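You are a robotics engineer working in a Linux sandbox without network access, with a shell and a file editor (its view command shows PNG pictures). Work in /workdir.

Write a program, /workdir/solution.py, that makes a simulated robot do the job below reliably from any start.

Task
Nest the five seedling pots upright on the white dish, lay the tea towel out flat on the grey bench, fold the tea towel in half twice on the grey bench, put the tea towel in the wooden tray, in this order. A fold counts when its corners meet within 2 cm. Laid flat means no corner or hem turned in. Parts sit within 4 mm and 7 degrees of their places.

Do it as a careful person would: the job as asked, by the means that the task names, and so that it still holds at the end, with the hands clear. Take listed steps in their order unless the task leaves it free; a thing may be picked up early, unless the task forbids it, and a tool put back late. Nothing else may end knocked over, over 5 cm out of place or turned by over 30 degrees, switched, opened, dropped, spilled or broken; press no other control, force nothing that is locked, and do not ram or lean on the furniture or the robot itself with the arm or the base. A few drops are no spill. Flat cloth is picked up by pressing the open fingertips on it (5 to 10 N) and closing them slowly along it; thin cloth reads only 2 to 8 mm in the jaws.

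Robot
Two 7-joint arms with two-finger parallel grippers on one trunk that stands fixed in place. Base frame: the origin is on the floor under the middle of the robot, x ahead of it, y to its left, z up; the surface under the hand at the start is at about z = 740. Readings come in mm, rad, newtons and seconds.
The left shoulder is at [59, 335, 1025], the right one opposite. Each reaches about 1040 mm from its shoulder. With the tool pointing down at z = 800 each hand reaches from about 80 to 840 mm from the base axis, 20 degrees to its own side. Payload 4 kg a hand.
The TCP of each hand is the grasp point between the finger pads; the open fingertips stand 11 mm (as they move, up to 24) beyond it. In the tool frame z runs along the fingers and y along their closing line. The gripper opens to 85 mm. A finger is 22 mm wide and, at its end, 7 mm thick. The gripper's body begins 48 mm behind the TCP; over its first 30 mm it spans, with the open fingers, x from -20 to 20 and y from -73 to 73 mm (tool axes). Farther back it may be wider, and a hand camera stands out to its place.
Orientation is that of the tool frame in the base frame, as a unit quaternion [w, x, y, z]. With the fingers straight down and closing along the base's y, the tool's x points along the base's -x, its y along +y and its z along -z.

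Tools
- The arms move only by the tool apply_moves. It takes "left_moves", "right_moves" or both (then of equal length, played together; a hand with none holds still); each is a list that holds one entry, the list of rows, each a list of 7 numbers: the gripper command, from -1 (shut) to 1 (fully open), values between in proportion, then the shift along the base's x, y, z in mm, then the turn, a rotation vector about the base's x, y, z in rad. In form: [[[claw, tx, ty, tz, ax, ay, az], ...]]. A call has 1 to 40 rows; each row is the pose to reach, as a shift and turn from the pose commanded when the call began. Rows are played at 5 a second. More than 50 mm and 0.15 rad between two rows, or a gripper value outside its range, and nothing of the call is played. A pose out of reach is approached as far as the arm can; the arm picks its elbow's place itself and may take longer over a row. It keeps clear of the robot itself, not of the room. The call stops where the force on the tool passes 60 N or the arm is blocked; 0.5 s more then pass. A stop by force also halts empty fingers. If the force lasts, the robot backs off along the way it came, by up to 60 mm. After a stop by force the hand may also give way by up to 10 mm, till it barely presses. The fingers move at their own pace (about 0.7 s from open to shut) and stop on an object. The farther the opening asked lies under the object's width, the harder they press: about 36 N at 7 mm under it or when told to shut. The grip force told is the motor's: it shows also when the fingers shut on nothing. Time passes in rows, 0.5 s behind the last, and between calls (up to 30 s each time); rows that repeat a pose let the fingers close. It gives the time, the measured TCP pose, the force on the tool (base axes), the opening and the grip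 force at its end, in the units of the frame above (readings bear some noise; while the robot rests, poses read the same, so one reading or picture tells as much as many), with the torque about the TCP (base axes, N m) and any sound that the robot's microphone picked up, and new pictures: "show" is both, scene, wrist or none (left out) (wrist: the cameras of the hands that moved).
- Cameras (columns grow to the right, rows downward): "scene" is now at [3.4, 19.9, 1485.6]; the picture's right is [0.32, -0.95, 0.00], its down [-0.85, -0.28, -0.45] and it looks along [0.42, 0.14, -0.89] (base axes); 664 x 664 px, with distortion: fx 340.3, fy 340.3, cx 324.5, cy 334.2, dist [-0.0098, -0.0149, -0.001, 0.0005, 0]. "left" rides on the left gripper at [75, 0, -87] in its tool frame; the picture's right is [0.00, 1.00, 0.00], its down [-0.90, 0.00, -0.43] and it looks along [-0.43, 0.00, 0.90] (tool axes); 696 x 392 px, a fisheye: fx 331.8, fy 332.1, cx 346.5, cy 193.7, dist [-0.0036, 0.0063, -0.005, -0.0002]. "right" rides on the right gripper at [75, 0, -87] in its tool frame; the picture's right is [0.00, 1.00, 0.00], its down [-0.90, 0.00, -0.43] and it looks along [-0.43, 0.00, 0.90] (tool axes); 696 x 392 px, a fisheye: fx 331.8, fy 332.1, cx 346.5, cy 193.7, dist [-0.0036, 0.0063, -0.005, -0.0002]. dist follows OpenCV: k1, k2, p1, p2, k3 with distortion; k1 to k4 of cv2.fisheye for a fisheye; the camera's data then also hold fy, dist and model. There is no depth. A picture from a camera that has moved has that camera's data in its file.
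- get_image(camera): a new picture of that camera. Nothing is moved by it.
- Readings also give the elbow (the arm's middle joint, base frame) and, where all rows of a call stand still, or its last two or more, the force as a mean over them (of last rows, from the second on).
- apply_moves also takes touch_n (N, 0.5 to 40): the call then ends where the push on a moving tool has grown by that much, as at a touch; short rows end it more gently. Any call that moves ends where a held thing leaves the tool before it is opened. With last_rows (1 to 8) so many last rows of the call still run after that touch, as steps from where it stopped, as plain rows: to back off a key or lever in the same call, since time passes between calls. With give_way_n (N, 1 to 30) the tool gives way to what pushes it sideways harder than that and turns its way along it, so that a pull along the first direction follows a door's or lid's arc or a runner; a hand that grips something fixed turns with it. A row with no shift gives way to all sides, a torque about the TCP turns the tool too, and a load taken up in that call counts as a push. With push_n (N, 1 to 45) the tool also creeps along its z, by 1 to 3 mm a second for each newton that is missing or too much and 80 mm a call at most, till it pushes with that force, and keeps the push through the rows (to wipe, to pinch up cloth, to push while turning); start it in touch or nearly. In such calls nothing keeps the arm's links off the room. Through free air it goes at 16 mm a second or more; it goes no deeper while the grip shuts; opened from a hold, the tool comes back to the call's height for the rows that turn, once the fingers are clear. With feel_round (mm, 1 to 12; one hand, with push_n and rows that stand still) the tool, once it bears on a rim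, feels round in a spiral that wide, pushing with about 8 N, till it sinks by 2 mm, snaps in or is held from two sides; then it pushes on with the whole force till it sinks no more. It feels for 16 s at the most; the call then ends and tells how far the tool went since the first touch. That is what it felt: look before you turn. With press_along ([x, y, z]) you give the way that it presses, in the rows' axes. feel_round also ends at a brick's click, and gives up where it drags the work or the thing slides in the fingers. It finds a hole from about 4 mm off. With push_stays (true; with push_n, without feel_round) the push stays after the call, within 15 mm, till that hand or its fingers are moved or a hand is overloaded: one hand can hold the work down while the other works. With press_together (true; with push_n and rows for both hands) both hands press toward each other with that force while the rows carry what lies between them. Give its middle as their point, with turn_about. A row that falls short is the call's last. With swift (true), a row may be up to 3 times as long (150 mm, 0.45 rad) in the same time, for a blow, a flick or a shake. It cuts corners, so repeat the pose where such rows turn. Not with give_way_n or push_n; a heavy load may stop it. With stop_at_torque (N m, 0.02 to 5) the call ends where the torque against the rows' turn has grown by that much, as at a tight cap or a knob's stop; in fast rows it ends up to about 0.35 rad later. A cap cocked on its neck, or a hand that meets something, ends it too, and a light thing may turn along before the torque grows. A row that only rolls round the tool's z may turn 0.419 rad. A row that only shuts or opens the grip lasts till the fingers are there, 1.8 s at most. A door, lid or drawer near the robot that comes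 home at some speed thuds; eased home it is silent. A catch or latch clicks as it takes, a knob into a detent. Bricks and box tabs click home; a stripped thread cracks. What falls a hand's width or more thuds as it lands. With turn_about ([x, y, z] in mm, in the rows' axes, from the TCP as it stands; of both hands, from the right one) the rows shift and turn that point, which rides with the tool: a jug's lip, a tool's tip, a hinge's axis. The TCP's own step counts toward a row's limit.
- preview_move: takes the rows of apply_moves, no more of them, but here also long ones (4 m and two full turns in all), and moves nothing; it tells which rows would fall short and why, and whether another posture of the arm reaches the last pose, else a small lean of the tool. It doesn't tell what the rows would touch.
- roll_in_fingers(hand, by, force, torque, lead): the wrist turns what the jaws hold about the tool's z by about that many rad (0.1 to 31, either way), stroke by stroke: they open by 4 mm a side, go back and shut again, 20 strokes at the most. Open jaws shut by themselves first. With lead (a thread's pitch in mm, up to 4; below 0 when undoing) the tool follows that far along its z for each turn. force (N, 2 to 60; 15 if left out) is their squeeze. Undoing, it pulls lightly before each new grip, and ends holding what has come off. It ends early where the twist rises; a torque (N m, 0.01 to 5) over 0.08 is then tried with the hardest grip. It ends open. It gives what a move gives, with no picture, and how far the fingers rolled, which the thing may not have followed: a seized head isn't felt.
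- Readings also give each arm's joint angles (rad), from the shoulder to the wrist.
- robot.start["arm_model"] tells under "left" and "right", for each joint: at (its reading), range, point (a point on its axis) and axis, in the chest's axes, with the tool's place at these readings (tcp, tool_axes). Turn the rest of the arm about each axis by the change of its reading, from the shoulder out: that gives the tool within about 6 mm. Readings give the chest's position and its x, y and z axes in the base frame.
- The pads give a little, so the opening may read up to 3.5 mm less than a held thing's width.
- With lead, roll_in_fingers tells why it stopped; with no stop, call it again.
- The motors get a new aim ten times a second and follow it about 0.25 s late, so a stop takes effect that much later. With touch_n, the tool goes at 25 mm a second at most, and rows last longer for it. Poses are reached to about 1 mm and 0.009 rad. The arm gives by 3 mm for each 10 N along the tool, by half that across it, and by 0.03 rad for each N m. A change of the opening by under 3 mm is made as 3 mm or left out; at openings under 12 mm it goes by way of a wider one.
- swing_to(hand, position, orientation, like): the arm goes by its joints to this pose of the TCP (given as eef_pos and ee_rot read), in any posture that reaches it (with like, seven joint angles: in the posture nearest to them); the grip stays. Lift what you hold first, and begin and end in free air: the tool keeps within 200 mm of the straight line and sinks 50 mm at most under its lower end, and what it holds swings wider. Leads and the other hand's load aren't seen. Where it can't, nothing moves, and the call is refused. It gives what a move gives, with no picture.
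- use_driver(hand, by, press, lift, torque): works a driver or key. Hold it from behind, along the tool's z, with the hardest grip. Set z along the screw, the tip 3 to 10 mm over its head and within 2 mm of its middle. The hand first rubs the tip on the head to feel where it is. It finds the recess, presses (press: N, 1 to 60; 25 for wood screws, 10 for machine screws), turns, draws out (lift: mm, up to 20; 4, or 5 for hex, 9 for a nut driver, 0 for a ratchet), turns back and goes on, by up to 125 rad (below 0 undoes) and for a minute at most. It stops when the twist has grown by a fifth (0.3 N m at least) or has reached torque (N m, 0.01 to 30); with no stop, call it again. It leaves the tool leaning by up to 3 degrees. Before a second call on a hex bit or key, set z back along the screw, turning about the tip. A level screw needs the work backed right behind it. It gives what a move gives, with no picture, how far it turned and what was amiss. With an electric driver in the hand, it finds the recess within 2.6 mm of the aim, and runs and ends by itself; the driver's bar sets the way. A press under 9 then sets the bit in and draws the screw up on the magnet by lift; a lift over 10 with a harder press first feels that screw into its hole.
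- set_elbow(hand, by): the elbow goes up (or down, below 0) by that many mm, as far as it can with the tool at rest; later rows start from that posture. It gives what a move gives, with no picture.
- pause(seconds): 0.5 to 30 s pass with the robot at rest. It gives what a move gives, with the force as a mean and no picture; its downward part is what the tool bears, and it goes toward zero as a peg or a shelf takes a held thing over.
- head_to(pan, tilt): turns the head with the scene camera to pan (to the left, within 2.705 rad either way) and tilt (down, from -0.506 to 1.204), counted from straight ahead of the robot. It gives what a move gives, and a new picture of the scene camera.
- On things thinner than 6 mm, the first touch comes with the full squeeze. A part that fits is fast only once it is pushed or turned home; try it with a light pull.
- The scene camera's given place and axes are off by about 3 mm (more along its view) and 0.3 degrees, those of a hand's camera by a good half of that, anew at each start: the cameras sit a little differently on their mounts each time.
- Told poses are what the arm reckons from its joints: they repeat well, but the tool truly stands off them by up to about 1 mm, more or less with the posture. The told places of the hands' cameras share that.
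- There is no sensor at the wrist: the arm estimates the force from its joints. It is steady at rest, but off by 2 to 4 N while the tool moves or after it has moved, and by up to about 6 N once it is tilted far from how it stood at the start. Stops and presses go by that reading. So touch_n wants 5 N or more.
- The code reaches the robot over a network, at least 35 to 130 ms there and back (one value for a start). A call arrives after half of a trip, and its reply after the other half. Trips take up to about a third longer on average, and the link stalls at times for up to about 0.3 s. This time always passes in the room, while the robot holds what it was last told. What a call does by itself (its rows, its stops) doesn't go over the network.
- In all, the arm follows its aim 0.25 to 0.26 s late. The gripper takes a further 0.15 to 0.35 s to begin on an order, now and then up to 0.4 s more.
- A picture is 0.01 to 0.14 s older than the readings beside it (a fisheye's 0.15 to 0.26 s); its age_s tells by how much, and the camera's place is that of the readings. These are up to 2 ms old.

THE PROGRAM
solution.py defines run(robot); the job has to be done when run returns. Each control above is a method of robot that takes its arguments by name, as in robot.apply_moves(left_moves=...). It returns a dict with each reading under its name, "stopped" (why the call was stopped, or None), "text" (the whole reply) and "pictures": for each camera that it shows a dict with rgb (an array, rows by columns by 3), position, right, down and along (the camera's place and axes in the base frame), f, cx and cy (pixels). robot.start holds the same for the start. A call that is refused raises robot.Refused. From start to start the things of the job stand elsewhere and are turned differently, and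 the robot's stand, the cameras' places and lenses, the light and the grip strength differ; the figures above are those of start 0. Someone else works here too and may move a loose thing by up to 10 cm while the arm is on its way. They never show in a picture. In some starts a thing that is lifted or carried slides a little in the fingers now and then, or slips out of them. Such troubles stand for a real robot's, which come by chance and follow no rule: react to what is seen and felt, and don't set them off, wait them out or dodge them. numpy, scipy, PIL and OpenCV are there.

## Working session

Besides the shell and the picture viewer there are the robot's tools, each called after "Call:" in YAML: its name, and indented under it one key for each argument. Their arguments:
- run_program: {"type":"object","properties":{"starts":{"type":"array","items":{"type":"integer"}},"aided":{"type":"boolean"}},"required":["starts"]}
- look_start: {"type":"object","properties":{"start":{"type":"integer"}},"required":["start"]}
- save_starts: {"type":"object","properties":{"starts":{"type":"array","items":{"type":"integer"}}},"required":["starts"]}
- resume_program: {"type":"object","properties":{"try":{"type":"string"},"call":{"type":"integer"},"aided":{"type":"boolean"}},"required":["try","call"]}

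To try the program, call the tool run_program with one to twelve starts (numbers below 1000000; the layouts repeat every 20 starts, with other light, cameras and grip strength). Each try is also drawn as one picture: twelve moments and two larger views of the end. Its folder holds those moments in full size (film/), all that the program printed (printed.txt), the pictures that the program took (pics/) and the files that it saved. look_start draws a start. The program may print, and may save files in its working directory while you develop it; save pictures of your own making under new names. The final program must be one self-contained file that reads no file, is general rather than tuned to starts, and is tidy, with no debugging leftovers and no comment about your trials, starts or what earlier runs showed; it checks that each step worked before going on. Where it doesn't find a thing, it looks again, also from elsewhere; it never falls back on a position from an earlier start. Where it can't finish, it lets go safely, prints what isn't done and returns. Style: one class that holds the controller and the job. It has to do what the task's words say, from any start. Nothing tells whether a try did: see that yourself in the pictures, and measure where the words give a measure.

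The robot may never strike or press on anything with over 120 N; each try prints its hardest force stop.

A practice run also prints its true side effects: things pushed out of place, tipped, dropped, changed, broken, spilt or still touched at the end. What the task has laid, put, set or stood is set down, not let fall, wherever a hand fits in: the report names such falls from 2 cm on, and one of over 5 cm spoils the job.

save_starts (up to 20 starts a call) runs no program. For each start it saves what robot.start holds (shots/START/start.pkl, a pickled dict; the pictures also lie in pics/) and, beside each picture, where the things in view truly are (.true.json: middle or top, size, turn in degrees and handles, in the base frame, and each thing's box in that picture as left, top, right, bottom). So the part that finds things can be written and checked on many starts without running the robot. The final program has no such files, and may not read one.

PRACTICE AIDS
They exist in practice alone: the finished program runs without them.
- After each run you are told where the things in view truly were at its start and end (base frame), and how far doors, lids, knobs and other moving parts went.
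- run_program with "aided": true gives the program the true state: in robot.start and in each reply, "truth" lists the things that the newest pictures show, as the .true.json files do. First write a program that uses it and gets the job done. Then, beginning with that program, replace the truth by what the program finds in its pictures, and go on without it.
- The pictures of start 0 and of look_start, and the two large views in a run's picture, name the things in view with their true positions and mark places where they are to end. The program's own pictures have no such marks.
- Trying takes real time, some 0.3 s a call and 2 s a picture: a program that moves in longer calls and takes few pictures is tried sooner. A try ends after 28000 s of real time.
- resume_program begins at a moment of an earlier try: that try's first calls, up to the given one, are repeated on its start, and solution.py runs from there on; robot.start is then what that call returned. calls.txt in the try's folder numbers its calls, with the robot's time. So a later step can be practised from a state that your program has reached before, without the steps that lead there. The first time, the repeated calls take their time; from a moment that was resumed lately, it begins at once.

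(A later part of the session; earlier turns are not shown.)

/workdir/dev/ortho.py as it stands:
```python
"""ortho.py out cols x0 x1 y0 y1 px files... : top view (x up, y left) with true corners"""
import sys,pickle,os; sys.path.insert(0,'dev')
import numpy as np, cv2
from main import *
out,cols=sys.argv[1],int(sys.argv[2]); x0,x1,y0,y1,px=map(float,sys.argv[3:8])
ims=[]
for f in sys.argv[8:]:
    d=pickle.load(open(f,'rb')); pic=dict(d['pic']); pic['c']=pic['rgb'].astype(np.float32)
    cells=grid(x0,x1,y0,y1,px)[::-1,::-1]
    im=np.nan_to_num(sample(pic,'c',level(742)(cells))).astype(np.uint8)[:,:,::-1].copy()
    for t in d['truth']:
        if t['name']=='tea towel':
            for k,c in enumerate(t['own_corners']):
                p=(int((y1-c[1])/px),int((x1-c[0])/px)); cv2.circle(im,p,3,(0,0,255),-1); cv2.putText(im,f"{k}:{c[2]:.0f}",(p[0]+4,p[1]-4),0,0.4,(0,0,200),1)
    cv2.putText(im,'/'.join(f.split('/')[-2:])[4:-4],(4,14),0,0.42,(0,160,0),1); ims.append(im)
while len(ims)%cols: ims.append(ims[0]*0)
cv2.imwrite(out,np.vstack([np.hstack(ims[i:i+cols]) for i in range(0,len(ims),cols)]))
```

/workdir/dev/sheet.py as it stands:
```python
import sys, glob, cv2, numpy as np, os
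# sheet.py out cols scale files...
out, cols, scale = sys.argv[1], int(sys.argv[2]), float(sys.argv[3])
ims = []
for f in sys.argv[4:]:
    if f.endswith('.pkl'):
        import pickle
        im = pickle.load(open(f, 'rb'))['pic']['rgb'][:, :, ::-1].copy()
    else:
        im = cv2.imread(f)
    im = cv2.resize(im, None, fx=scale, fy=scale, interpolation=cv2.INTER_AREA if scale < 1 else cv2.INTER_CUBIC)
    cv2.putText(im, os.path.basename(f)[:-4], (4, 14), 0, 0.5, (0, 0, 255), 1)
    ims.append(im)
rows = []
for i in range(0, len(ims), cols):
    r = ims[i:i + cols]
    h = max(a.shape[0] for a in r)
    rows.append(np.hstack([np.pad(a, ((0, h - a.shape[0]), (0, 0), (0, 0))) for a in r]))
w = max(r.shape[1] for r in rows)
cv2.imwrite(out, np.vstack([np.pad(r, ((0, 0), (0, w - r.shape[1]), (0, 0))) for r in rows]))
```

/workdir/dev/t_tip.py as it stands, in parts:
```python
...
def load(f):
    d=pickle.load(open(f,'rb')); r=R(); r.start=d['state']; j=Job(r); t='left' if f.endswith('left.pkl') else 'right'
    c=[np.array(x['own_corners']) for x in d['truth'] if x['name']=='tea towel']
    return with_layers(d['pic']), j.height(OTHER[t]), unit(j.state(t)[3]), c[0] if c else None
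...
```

View /workdir/viz/a.png

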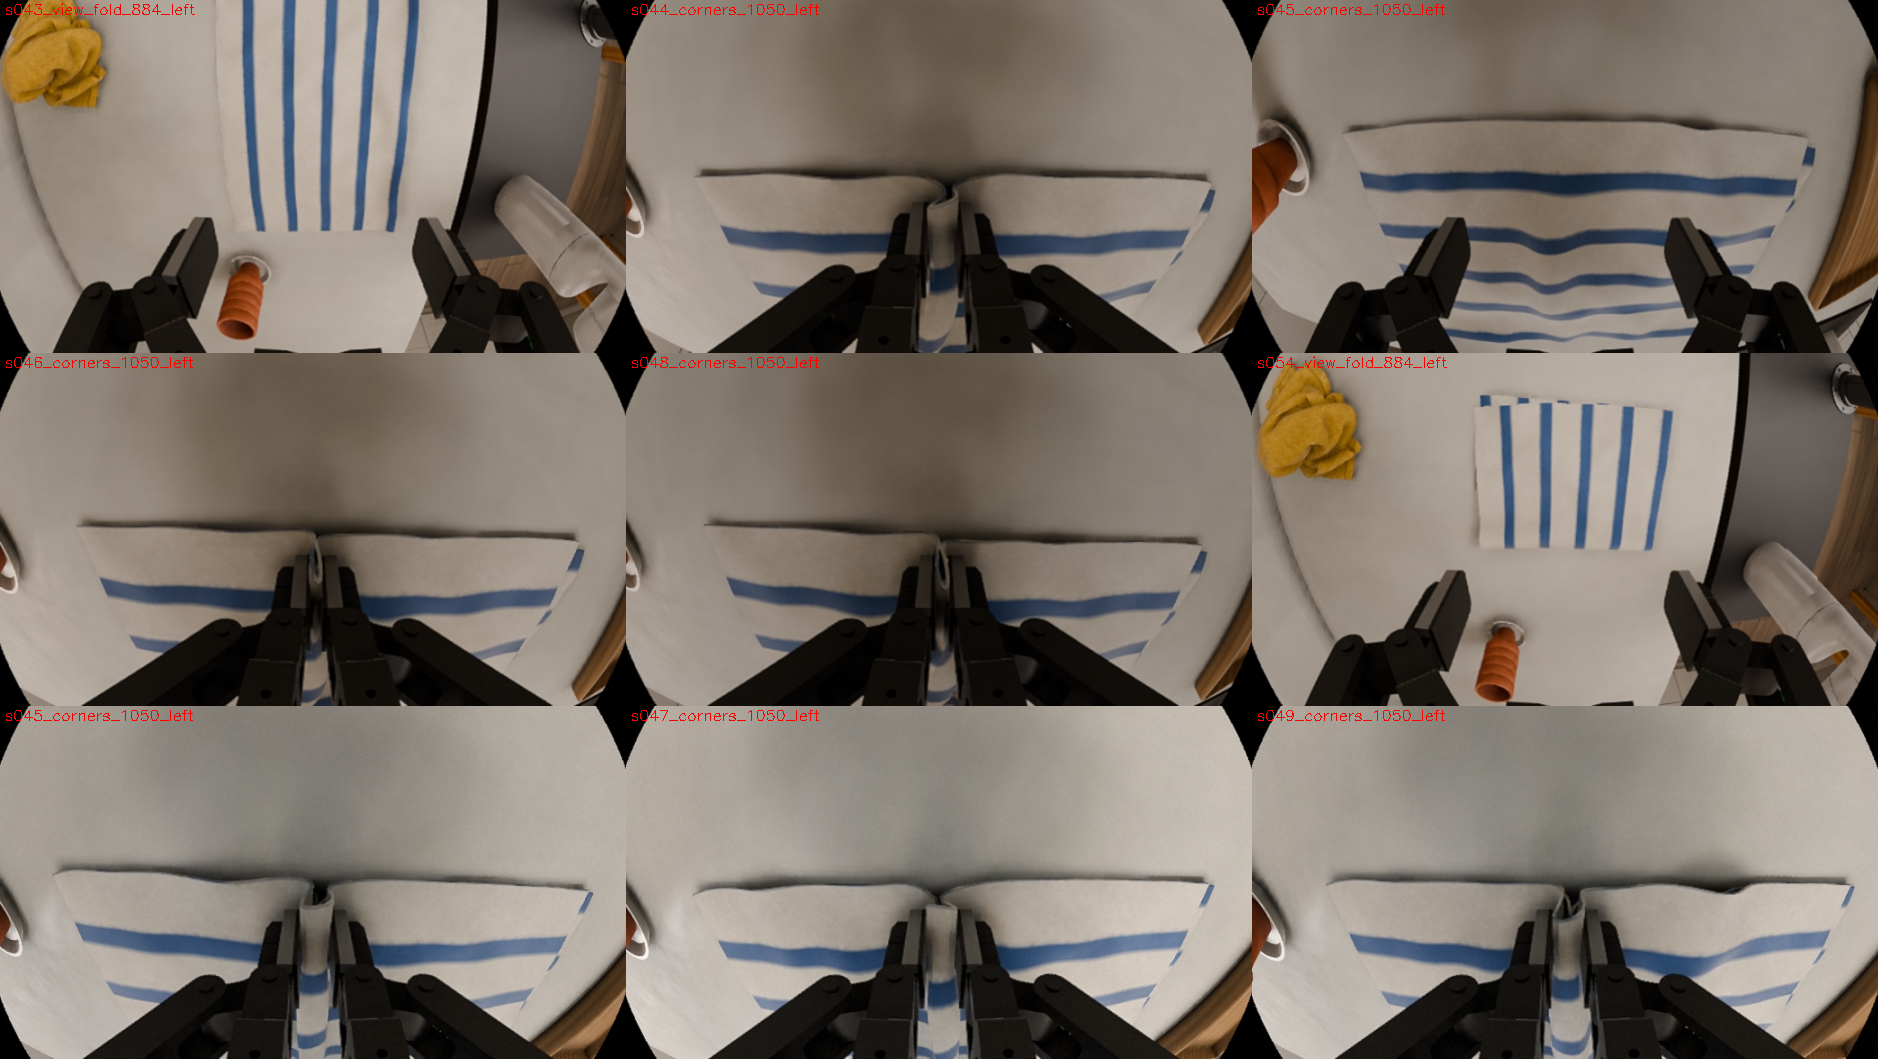

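```bash
cd /workdir; for s in 0 2 10 11; do echo "--- $s"; grep -A14 -E "^EXP2 2" runs/016_start$s/log.txt | sed -E 's/ F\[[^]]*\]//g' | cut -c1-170 | grep -v -E "park|locate|find_tray"; done; python dev/sheet.py viz/a.png 3 0.9 runs/016_start2/s05{5,6,7,9}_*.pkl runs/016_start2/s06{0,6,7}_*.pkl runs/016_start2/s07{3,5}_*.pkl
```

```text
--- 0
EXP2 2 (0, 60, 9, 6) gaps 9.3 10.4 width top, bottom (322.0, 343.1) gather (37.8, 38.6) moved (18.0, 18.0, -20.0, -21.0)
540s/2512 fold_again_1086 | l 508.0+216.9j z804.4 gap 4.1 gf 36 | r 316.4+217.1j z803.7 gap 10.4 gf 33 
542s/2525 fold_again_1087 | l 508.7+216.0j z930.7 gap 4.1 gf 36 | r 315.6+216.2j z929.7 gap 10.4 gf 33 
545s/2547 lay_in_line_892 | l 509.4+35.3j z931.4 gap 4.1 gf 36 | r 314.8+36.6j z932.2 gap 10.4 gf 33 
    s068_lay_in_line_892_scene [[511, 6, 763], [521, 7, 789], [526, 54, 797], [522, 42, 794]] open 0.07
549s/2580 lay_in_line_894 | l 509.7+237.2j z755.4 gap 4.1 gf 36 | r 315.8+236.2j z753.8 gap 10.4 gf 33 
551s/2593 fold_again_1089 | l 509.4+237.1j z755.3 gap 40.0 gf 0 | r 314.5+236.0j z753.9 gap 40.3 gf 0 
552s/2600 fold_again_1090 | l 509.6+247.0j z849.0 gap 40.0 gf 0 | r 315.3+245.7j z849.6 gap 40.0 gf 0 
== stow
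--- 2
EXP2 2 (1, 75, 6, 1) gaps 4.8 4.4 width top, bottom (331.2, 339.1) gather (57.8, 54.9) moved (26.0, 26.0, -32.0, -29.0)
388s/1962 fold_again_1086 | l 507.8+217.3j z807.1 gap 4.8 gf 8 | r 314.3+219.6j z806.0 gap 4.4 gf 35 
390s/1971 fold_again_1087 | l 507.4+218.3j z929.3 gap 4.8 gf 8 | r 314.1+219.1j z929.6 gap 4.4 gf 35 
393s/1981 lay_in_line_892 | l 506.4+47.4j z932.0 gap 4.8 gf 8 | r 312.0+48.6j z932.0 gap 4.4 gf 35 
    s049_lay_in_line_892_scene [[514, 36, 759], [524, 24, 781], [532, 54, 813], [521, 42, 810]] open 0.06
397s/2000 lay_in_line_894 | l 508.4+247.4j z754.1 gap 4.4 gf 7 | r 313.9+248.2j z753.8 gap 4.4 gf 35 
399s/2005 fold_again_1089 | l 508.5+247.4j z754.2 gap 40.8 gf 0 | r 313.9+248.1j z753.8 gap 40.5 gf 0 
401s/2011 fold_again_1090 | l 508.3+257.2j z850.2 gap 40.5 gf 0 | r 314.9+258.1j z849.9 gap 40.0 gf 0 
== stow
--- 10
EXP2 2 (1, 75, 6, 8) gaps 4.0 3.1 width top, bottom (308.3, 331.0) gather (55.6, 54.0) moved (-24.0, -28.0, 28.0, 30.0)
567s/2738 fold_again_1086 | l 511.6+199.9j z807.7 gap 4.0 gf 15 | r 318.6+199.9j z805.4 gap 2.8 gf 43 
569s/2757 fold_again_1087 | l 512.5+199.9j z930.3 gap 4.0 gf 14 | r 318.5+198.0j z930.4 gap 2.8 gf 44 
573s/2776 lay_in_line_892 | l 512.1+17.4j z931.1 gap 4.0 gf 14 | r 318.6+17.8j z932.0 gap 2.8 gf 44 
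    s073_lay_in_line_892_scene [[498, 22, 775], [515, 40, 817], [532, 16, 795], [518, 9, 773]] open 0.08
577s/2809 lay_in_line_894 | l 512.4+218.2j z754.1 gap 4.0 gf 15 | r 317.8+217.5j z754.4 gap 2.8 gf 44 
578s/2817 fold_again_1089 | l 512.5+218.1j z754.2 gap 40.0 gf 0 | r 317.4+217.3j z753.8 gap 40.0 gf 0 
580s/2824 fold_again_1090 | l 512.3+227.7j z850.6 gap 40.0 gf 0 | r 317.9+226.6j z850.6 gap 40.0 gf 0 
== stow
--- 11
EXP2 2 (0, 75, 6, 8) gaps 3.8 10.1 width top, bottom (323.0, 324.0) gather (49.0, 40.8) moved (-13.0, -23.0, 26.0, 28.0)
672s/3275 fold_again_1086 | l 509.7+220.4j z808.6 gap 3.8 gf 29 | r 316.4+219.6j z805.5 gap 4.5 gf 11 
674s/3291 fold_again_1087 | l 510.0+221.6j z930.2 gap 3.8 gf 29 | r 315.9+219.0j z930.1 gap 4.5 gf 12 
677s/3309 lay_in_line_892 | l 510.8+48.1j z931.6 gap 3.8 gf 29 | r 317.3+46.8j z931.4 gap 4.5 gf 12 
    s092_lay_in_line_892_scene [[510, 49, 774], [523, 73, 794], [529, 18, 797], [521, 47, 795]] open 0.06
682s/3342 lay_in_line_894 | l 510.6+248.3j z756.0 gap 3.8 gf 29 | r 316.3+246.4j z755.3 gap 3.8 gf 34 
684s/3350 fold_again_1089 | l 510.4+248.5j z755.9 gap 39.9 gf 0 | r 315.0+247.2j z754.1 gap 39.9 gf 0 
686s/3357 fold_again_1090 | l 510.3+259.1j z848.1 gap 39.9 gf 0 | r 315.3+256.5j z850.9 gap 39.9 gf 0 
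== stow
```

View /workdir/viz/a.png

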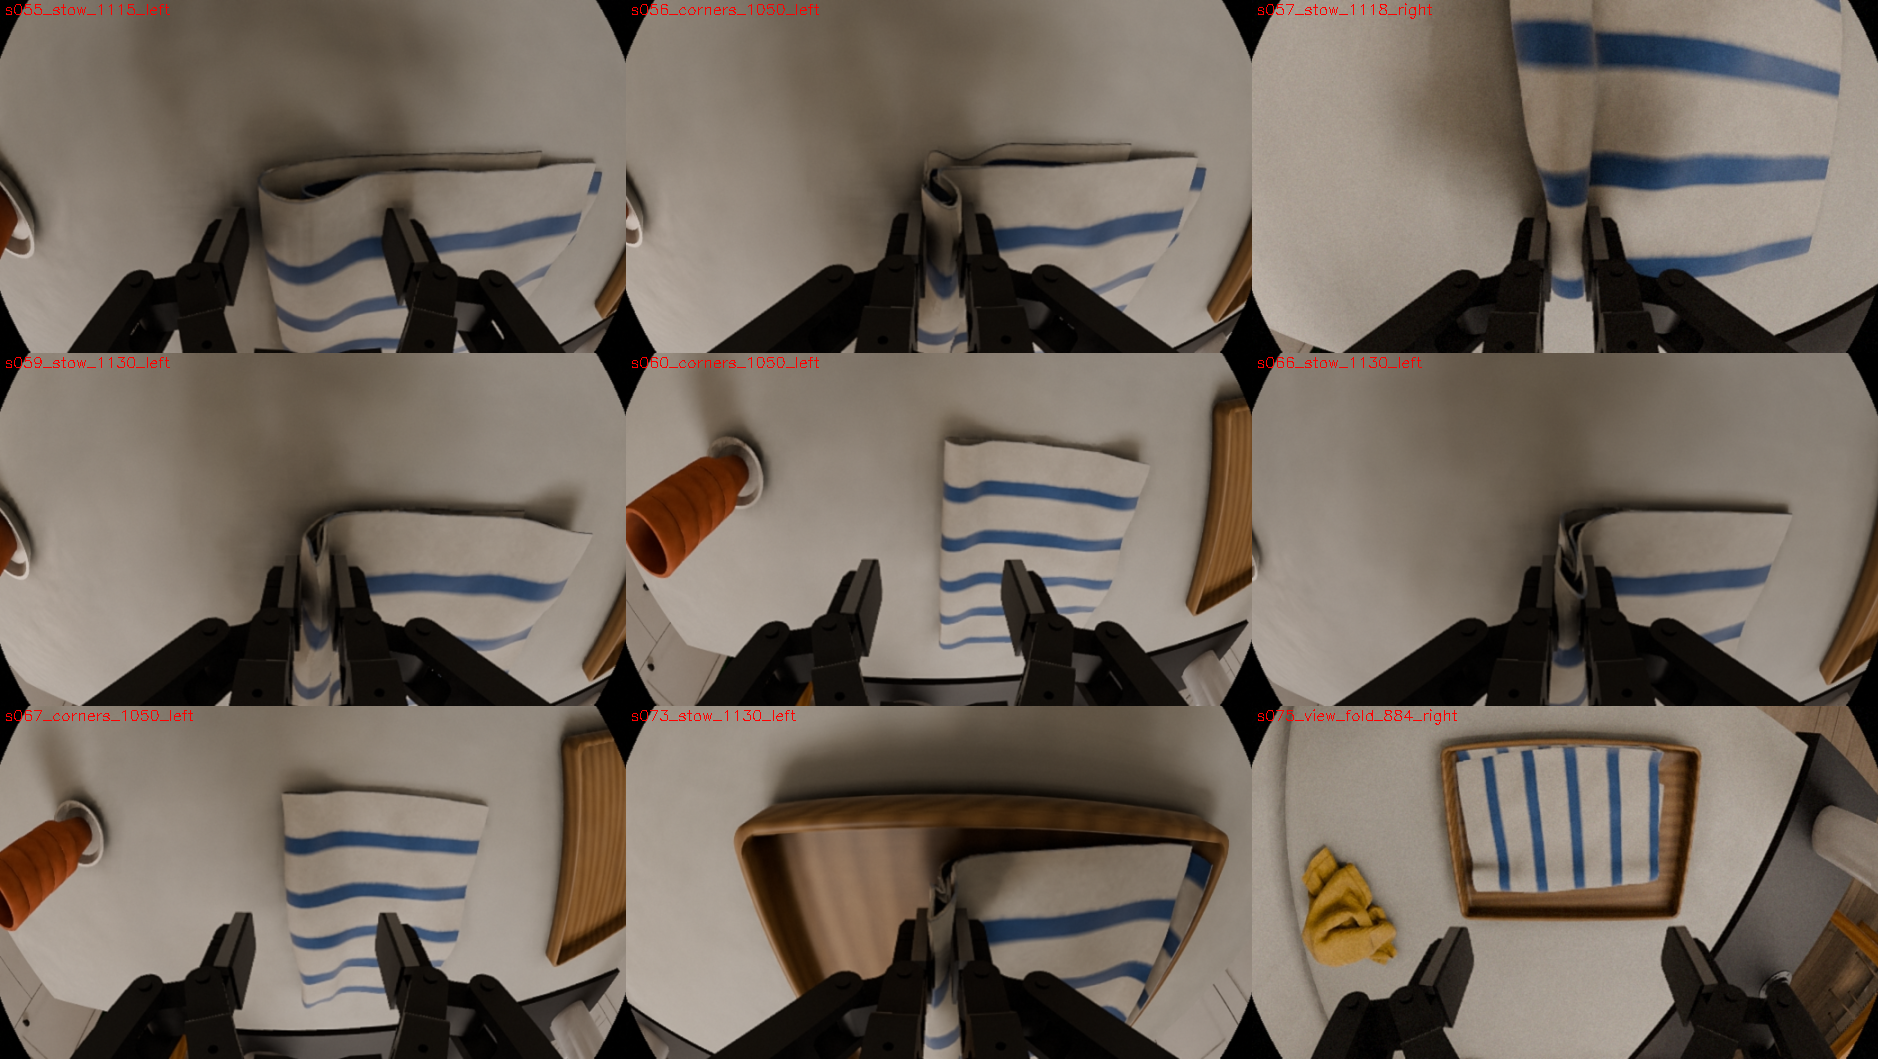

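```bash
cd /workdir; for s in 0 2 10 11; do echo "--- $s"; sed -n '/== fold_again/,/^EXP2 2/p' runs/016_start$s/log.txt | grep -E "corners_|view_fold.*\[\[|shut_|find_stripes" | sed -E 's/ F\[[^]]*\]//g' | cut -c1-150; done
```

```text
--- 0
    s062_view_fold_884_left [[524, 29, 744], [529, 36, 749], [531, 379, 741], [526, 357, 743]] open 0.51
      find_stripes -> (489.4+40.8j, <180.0, 0.95)
490s/2205 shut_623 | r 316.6+211.2j z742.6 gap 3.5 gf 6 
499s/2276 shut_623 | l 510.5+211.3j z743.2 gap 4.1 gf 36 
    s063_corners_1050_left [[512, 48, 744], [522, 73, 748], [530, 351, 744], [527, 346, 742]] open 0.43
    s064_corners_1050_left [[514, 23, 744], [523, 48, 748], [525, 374, 745], [522, 368, 744]] open 0.5
514s/2353 shut_623 | r 316.4+214.8j z742.7 gap 3.5 gf 33 
521s/2393 shut_623 | l 509.9+212.5j z743.2 gap 8.7 gf 36 
    s065_corners_1050_left [[513, 46, 743], [523, 72, 748], [527, 352, 745], [525, 347, 744]] open 0.44
    s066_corners_1050_left [[510, 27, 744], [520, 53, 748], [520, 375, 746], [519, 370, 745]] open 0.49
538s/2492 shut_623 | l 510.9+215.0j z742.8 gap 9.3 gf 34 | r 317.0+219.2j z743.1 gap 10.4 gf 35 
    s067_corners_1050_left [[511, 45, 743], [521, 71, 748], [531, 355, 745], [529, 349, 744]] open 0.44
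--- 2
    s043_view_fold_884_left [[519, 25, 741], [529, 38, 745], [532, 384, 745], [522, 369, 742]] open 0.51
      find_stripes -> (487.0+52.3j, <179.6, 0.96)
335s/1610 shut_623 | l 508.0+222.4j z743.1 gap 12.1 gf 32 | r 315.0+224.3j z743.2 gap 3.6 gf 35 
    s044_corners_1050_left [[519, 52, 741], [528, 66, 745], [531, 353, 744], [524, 341, 742]] open 0.42
    s045_corners_1050_left [[518, 27, 741], [527, 42, 743], [532, 378, 746], [525, 366, 742]] open 0.49
352s/1726 shut_623 | r 316.1+225.4j z742.9 gap 4.1 gf 35 
361s/1793 shut_623 | l 510.5+221.5j z742.8 gap 4.1 gf 35 
    s046_corners_1050_left [[517, 53, 741], [526, 68, 744], [536, 344, 745], [527, 337, 742]] open 0.41
    s047_corners_1050_left [[514, 25, 741], [523, 40, 743], [533, 371, 746], [524, 364, 742]] open 0.5
376s/1878 shut_623 | r 315.2+222.0j z742.9 gap 4.4 gf 34 
386s/1952 shut_623 | l 508.9+218.3j z742.9 gap 4.8 gf 8 
    s048_corners_1050_left [[514, 51, 741], [522, 66, 744], [535, 339, 744], [526, 335, 742]] open 0.42
--- 10
    s067_view_fold_884_left [[525, 351, 741], [530, 355, 743], [529, 9, 742], [524, 9, 741]] open 0.51
      find_stripes -> (492.9+22.5j, <-179.8, 0.96)
501s/2388 shut_623 | r 319.9+193.2j z742.9 gap 8.1 gf 41 
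510s/2437 shut_623 | l 512.6+192.5j z743.0 gap 10.5 gf 39 
    s068_corners_1050_left [[530, 323, 741], [535, 325, 743], [541, 57, 741], [524, 35, 743]] open 0.42
    s069_corners_1050_left [[523, 351, 741], [528, 352, 743], [543, 39, 741], [526, 17, 743]] open 0.49
530s/2541 shut_623 | r 321.4+202.1j z743.3 gap 3.7 gf 10 
537s/2585 shut_623 | l 513.9+202.0j z742.5 gap 4.3 gf 26 
    s070_corners_1050_left [[517, 323, 741], [522, 321, 742], [539, 71, 741], [523, 50, 743]] open 0.4
    s071_corners_1050_left [[518, 349, 741], [522, 347, 741], [535, 39, 741], [519, 18, 743]] open 0.49
553s/2656 shut_623 | r 320.6+200.7j z743.4 gap 3.1 gf 44 
565s/2722 shut_623 | l 512.4+199.9j z743.0 gap 4.0 gf 15 
    s072_corners_1050_left [[518, 325, 741], [518, 319, 743], [536, 67, 741], [521, 48, 742]] open 0.38
--- 11
    s086_view_fold_884_left [[522, 394, 741], [529, 392, 747], [529, 47, 750], [523, 53, 741]] open 0.5
      find_stripes -> (491.7+53.2j, <-179.5, 0.95)
634s/3064 shut_623 | l 509.5+222.3j z744.8 gap 4.9 gf 34 | r 317.8+223.1j z743.0 gap 4.5 gf 12 
    s087_corners_1050_left [[533, 342, 741], [538, 340, 748], [530, 84, 750], [524, 86, 741]] open 0.39
    s088_corners_1050_left [[535, 362, 741], [540, 361, 748], [531, 59, 751], [525, 61, 741]] open 0.47
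651s/3166 shut_623 | l 510.1+211.6j z744.2 gap 11.9 gf 34 | r 318.6+214.3j z742.5 gap 4.5 gf 34 
    s089_corners_1050_left [[522, 374, 741], [528, 371, 749], [527, 78, 750], [521, 80, 741]] open 0.43
    s090_corners_1050_left [[522, 382, 741], [528, 380, 748], [533, 57, 751], [527, 58, 741]] open 0.49
670s/3254 shut_623 | l 510.2+220.2j z744.6 gap 3.8 gf 29 | r 318.1+221.3j z742.9 gap 10.1 gf 30 
    s091_corners_1050_left [[516, 369, 741], [526, 357, 748], [532, 83, 750], [528, 86, 741]] open 0.42
```

```bash
cd /workdir; for s in 0 2 10 11 14; do echo "--- $s"; grep -B6 -A16 -E "^== fold_once" runs/016_start$s/log.txt | grep -E "view_sides.*left|find_corner|shut_|fold_once.*\[\[|view_fold.*\[\[" | sed -E 's/ F\[[^]]*\]//g' | cut -c1-150; done; python - <<'E'
import pickle
d=pickle.load(open('/workdir/runs/016_start2/s043_view_fold_884_left.pkl','rb'))
for t in d['truth']:
    if 'towel' in t['name'] or 'tray' in t['name']: print(t)
E
```

```text
--- 0
      find_corner -> (688.0+33.3j, <176.7, True, True)
      find_corner -> (194.0+38.8j, <-1.6, False, True)
450s/2047 shut_623 | l 444.3+350.9j z743.5 gap 2.3 gf 36 | r 442.3+59.9j z741.6 gap 2.3 gf 36 
    s061_fold_once_862_scene [[611, 35, 775], [635, 46, 777], [640, 372, 778], [615, 346, 780]] open 0.07
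    s062_view_fold_884_left [[524, 29, 744], [529, 36, 749], [531, 379, 741], [526, 357, 743]] open 0.51
--- 2
      find_corner -> (685.8+33.9j, <178.3, True, True)
      find_corner -> (191.5+31.5j, <-2.1, False, True)
293s/1491 shut_623 | l 434.8+354.2j z743.5 gap 2.4 gf 34 | r 437.8+56.3j z741.8 gap 2.4 gf 34 
    s042_fold_once_862_scene [[600, 31, 776], [634, 40, 778], [643, 381, 777], [601, 369, 777]] open 0.09
    s043_view_fold_884_left [[519, 25, 741], [529, 38, 745], [532, 384, 745], [522, 369, 742]] open 0.51
--- 10
      find_corner -> (690.5+9.4j, <179.7, True, True)
      find_corner -> (198.7+8.5j, <3.0, False, True)
463s/2233 shut_623 | l 443.9+332.2j z743.1 gap 3.1 gf 18 | r 446.6+33.4j z742.0 gap 4.0 gf 6 
    s066_fold_once_862_scene [[603, 350, 777], [630, 353, 776], [605, 13, 777], [604, 13, 773]] open 0.06
    s067_view_fold_884_left [[525, 351, 741], [530, 355, 743], [529, 9, 742], [524, 9, 741]] open 0.51
--- 11
      find_corner -> (692.3+45.9j, <178.0, True, True)
      find_corner -> (194.4+51.1j, <-1.4, False, True)
591s/2876 shut_623 | l 440.6+368.9j z744.7 gap 2.4 gf 34 | r 441.6+72.3j z741.4 gap 5.2 gf 6 
    s085_fold_once_862_scene [[618, 390, 773], [641, 382, 777], [633, 50, 780], [598, 58, 780]] open 0.06
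    s086_view_fold_884_left [[522, 394, 741], [529, 392, 747], [529, 47, 750], [523, 53, 741]] open 0.5
--- 14
      find_corner -> (687.2+5.4j, <177.2, True, True)
      find_corner -> (188.8+6.9j, <0.9, False, True)
287s/1320 shut_623 | l 437.4+329.7j z744.6 gap 2.9 gf 6 | r 439.2+29.6j z741.6 gap 2.9 gf 8 
    s043_fold_once_862_scene [[609, 0, 775], [640, 15, 778], [639, 350, 775], [617, 344, 775]] open 0.07
    s044_view_fold_884_left [[526, 1, 741], [530, 12, 744], [529, 356, 745], [525, 346, 741]] open 0.51
{'name': 'tea towel', 'centre': [410.0, 205.0, 743.0], 'corners': [[286.0, 375.0, 755.0], [287.0, 36.0, 756.0], [519.0, 25.0, 741.0], [532.0, 384.0, 745.0]], 'top_z': 757.0, 'own_corners': [[519.0, 25.0, 741.0], [529.0, 38.0, 745.0], [532.0, 384.0, 745.0], [522.0, 369.0, 742.0]], 'lies_open': 0.51}
{'name': 'linen tray', 'top': [477.0, -170.0, 746.0], 'size': [223.0, 298.0], 'yaw': -72.0}
```

```bash
cd /workdir; for s in 0 2 10 11 14; do grep -B12 -E "^== fold_once" runs/016_start$s/log.txt | grep -E "view_sides.*left" | cut -c1-150; done; F=""; for s in 2 14 3 4 12 15; do if grep -q "^== fold_once" runs/016_start$s/log.txt; then n=$(grep -B12 -E "^== fold_once" runs/016_start$s/log.txt | grep -E "view_sides.*left" | awk '{print $1}'); else n=$(grep -A4 -m1 "^== check_flat" runs/016_start$s/log.txt | grep -E "view_sides.*left" | awk '{print $1}'); fi; F="$F runs/016_start$s/$n.pkl"; done; python dev/ortho.py viz/a.png 3 150 760 -60 440 1.0 $F
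```

```text
Traceback (most recent call last):
  File "/workdir/dev/ortho.py", line 8, in <module>
    d=pickle.load(open(f,'rb')); pic=dict(d['pic']); pic['c']=pic['rgb'].astype(np.float32)
                  ~~~~^^^^^^^^
FileNotFoundError: [Errno 2] No such file or directory: 'runs/016_start2/.pkl'
```

View /workdir/viz/a.png

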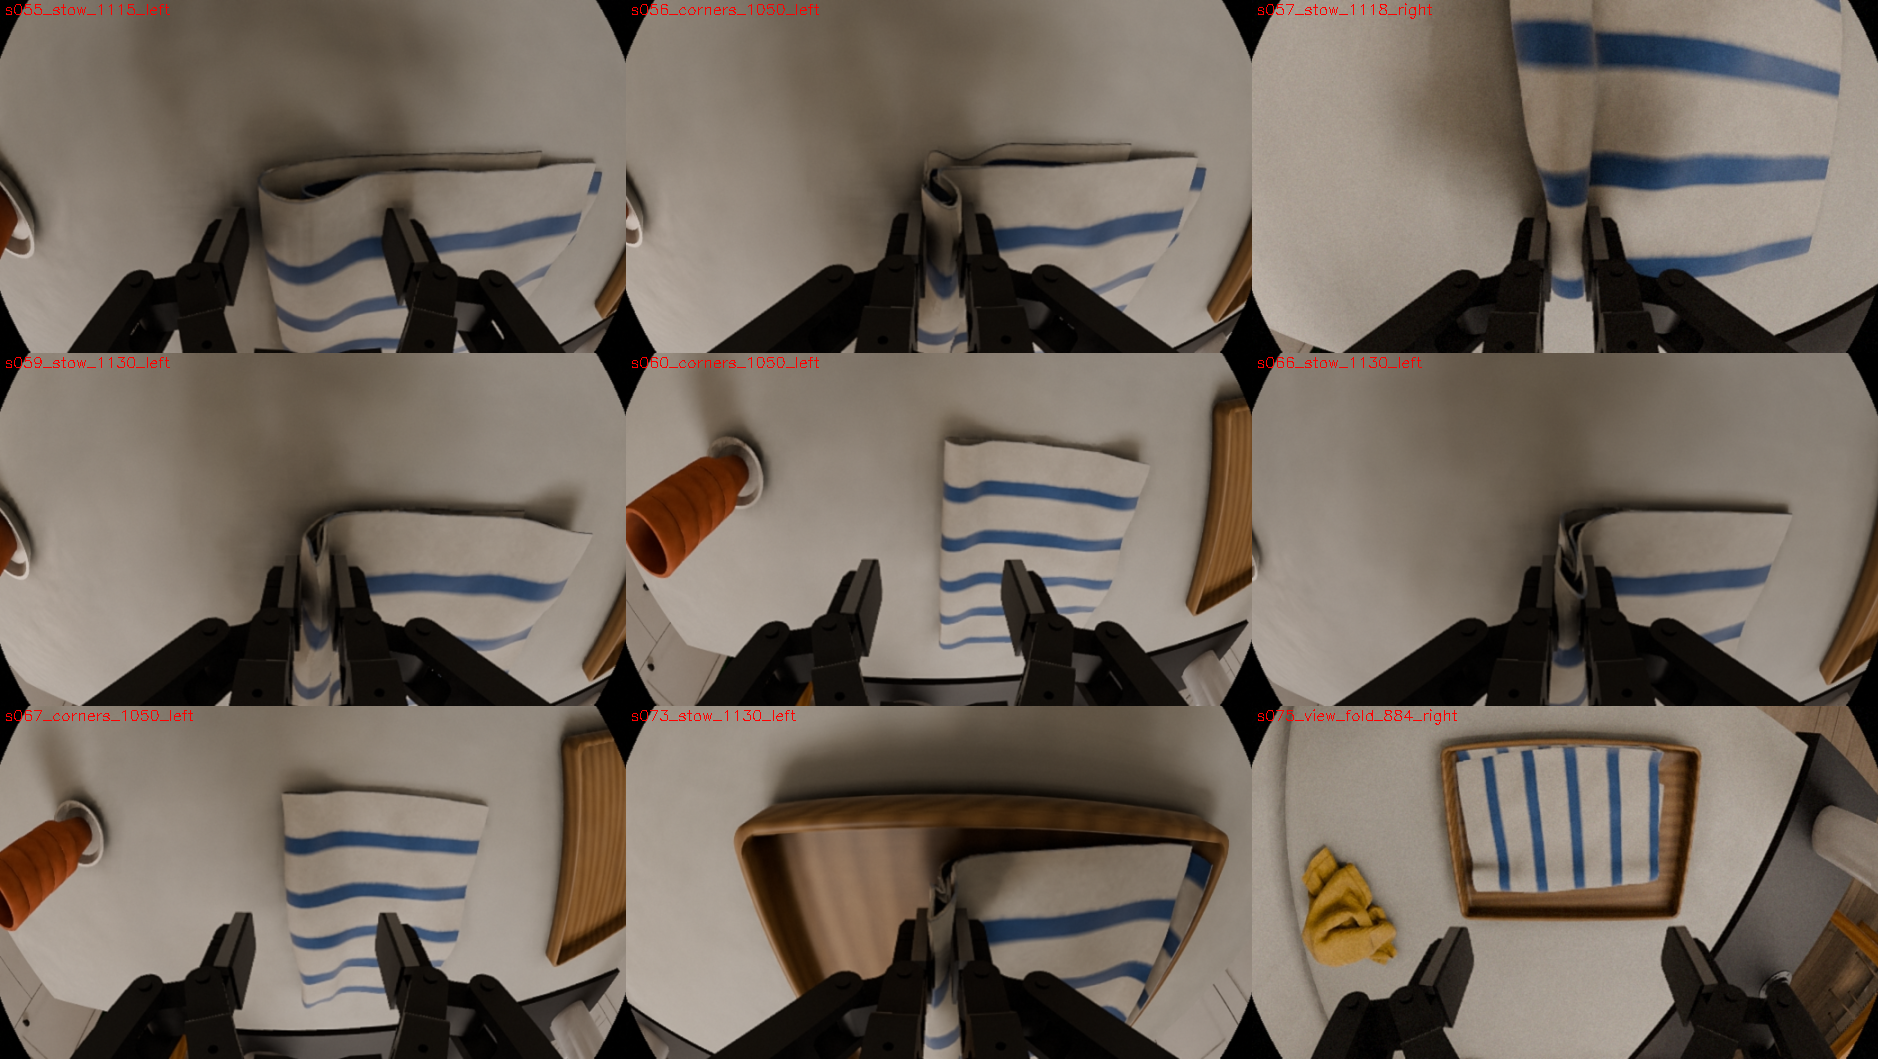

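```bash
cd /workdir; for s in 0 2 10 11 14; do grep -B24 -E "^== fold_once" runs/016_start$s/log.txt | grep -E "view_sides.*left" | tail -1| cut -c1-150; done; F=""; for s in 2 14 3 4 12 15; do if grep -q "^== fold_once" runs/016_start$s/log.txt; then n=$(grep -B24 -E "^== fold_once" runs/016_start$s/log.txt | grep -E "view_sides.*left" | tail -1| awk '{print $1}'); else n=$(grep -A4 -m1 "^== check_flat" runs/016_start$s/log.txt | grep -E "view_sides.*left" | awk '{print $1}'); fi; F="$F runs/016_start$s/$n.pkl"; done; python dev/ortho.py viz/a.png 3 150 760 -60 440 1.0 $F
```

```text
    s059_view_sides_795_left [[196, 34, 741], [687, 31, 744], [692, 378, 741], [199, 374, 741]] open 0.99
    s040_view_sides_795_left [[192, 33, 749], [682, 37, 742], [689, 382, 745], [195, 370, 741]] open 0.99
    s064_view_sides_795_left [[197, 347, 742], [691, 358, 741], [690, 13, 741], [197, 9, 741]] open 0.99
    s083_view_sides_795_left [[195, 391, 741], [688, 394, 746], [691, 49, 742], [202, 57, 750]] open 1.0
    s041_view_sides_795_left [[193, 5, 742], [684, 9, 742], [690, 353, 744], [196, 346, 741]] open 1.0
```

View /workdir/viz/a.png

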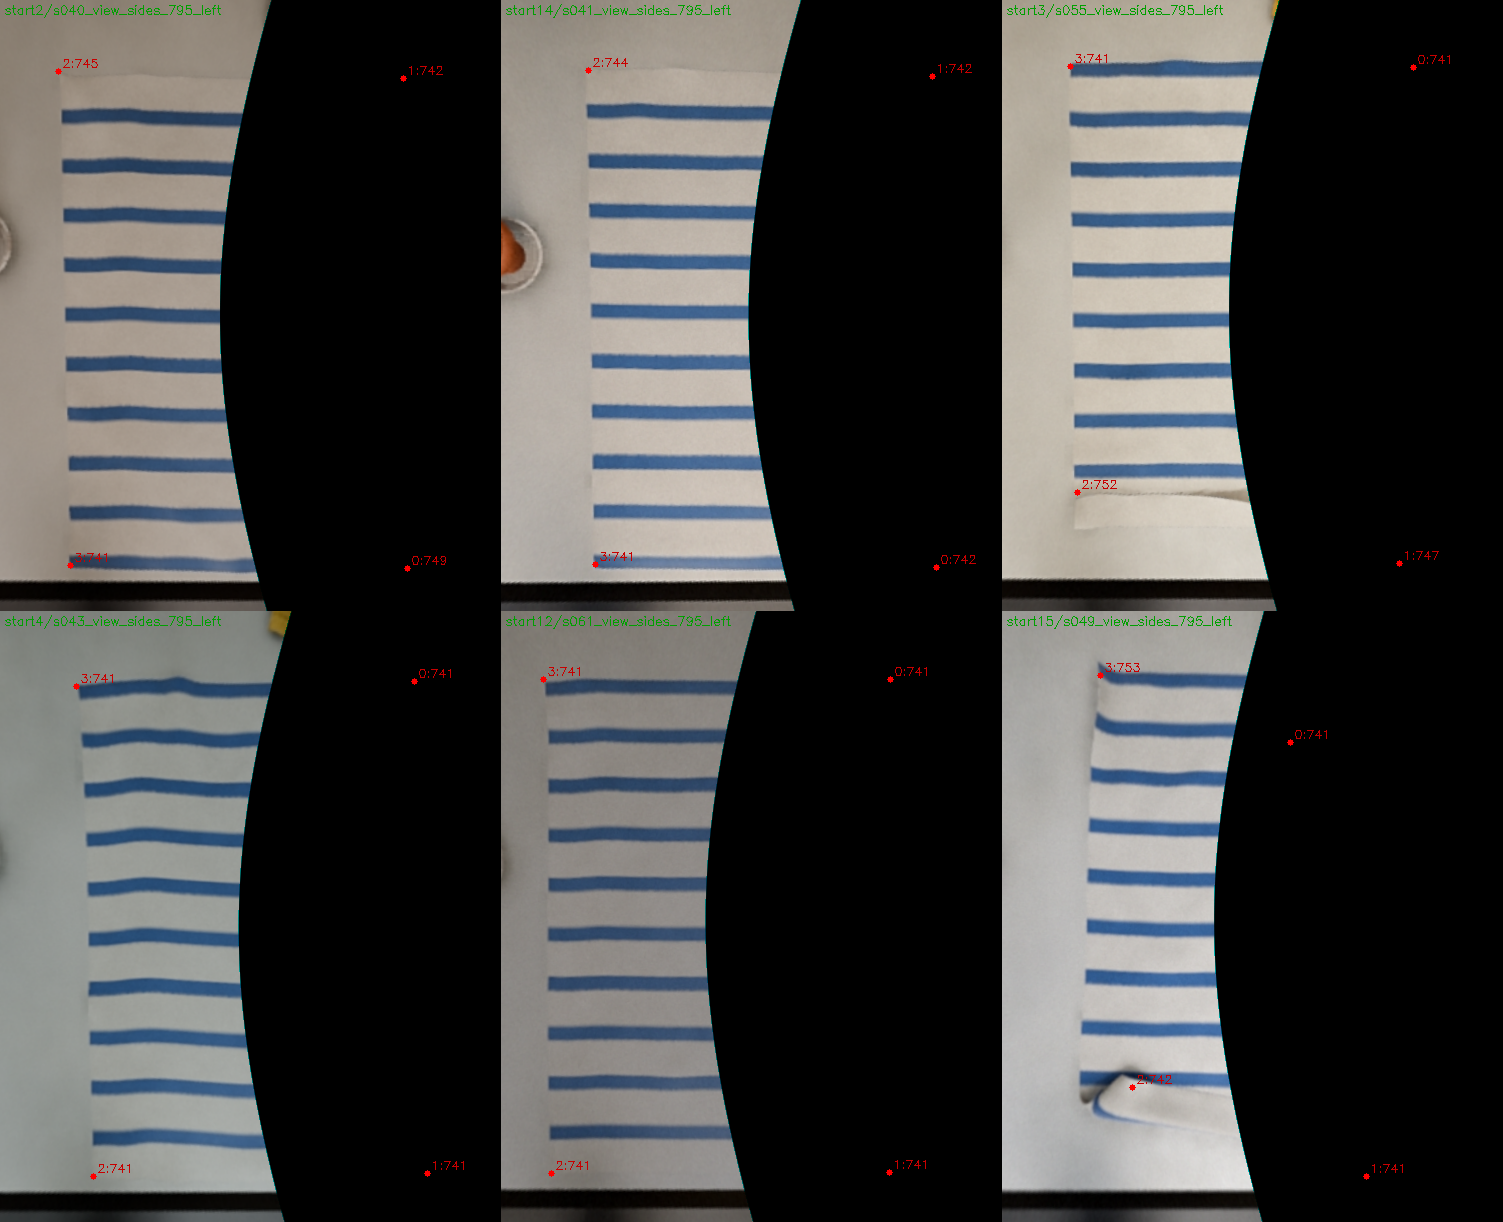

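```bash
cd /workdir; python - <<'E'
import pickle,cv2,numpy as np
fs=[('016_start2/s055_stow_1115_left',(270,140,690,280)),('016_start2/s056_corners_1050_left',(270,140,690,280)),('016_start2/s044_corners_1050_left',(140,160,560,300)),('016_start14/s049_corners_1050_left',(230,160,650,300)),('016_start2/s046_corners_1050_left',(140,160,560,300)),('016_start2/s066_stow_1130_left',(270,140,690,280))]
ims=[]
for f,(a,b,c,d) in fs:
    im=pickle.load(open('runs/'+f+'.pkl','rb'))['pic']['rgb'][b:d,a:c,::-1]
    im=cv2.resize(np.ascontiguousarray(im),None,fx=2.3,fy=2.3,interpolation=cv2.INTER_CUBIC)
    ims.append(np.clip(im*1.4,0,255).astype(np.uint8))
cv2.imwrite('viz/a.png',np.vstack([np.hstack(ims[i:i+2]) for i in (0,2,4)]))
E
```

```text
(no output)
```

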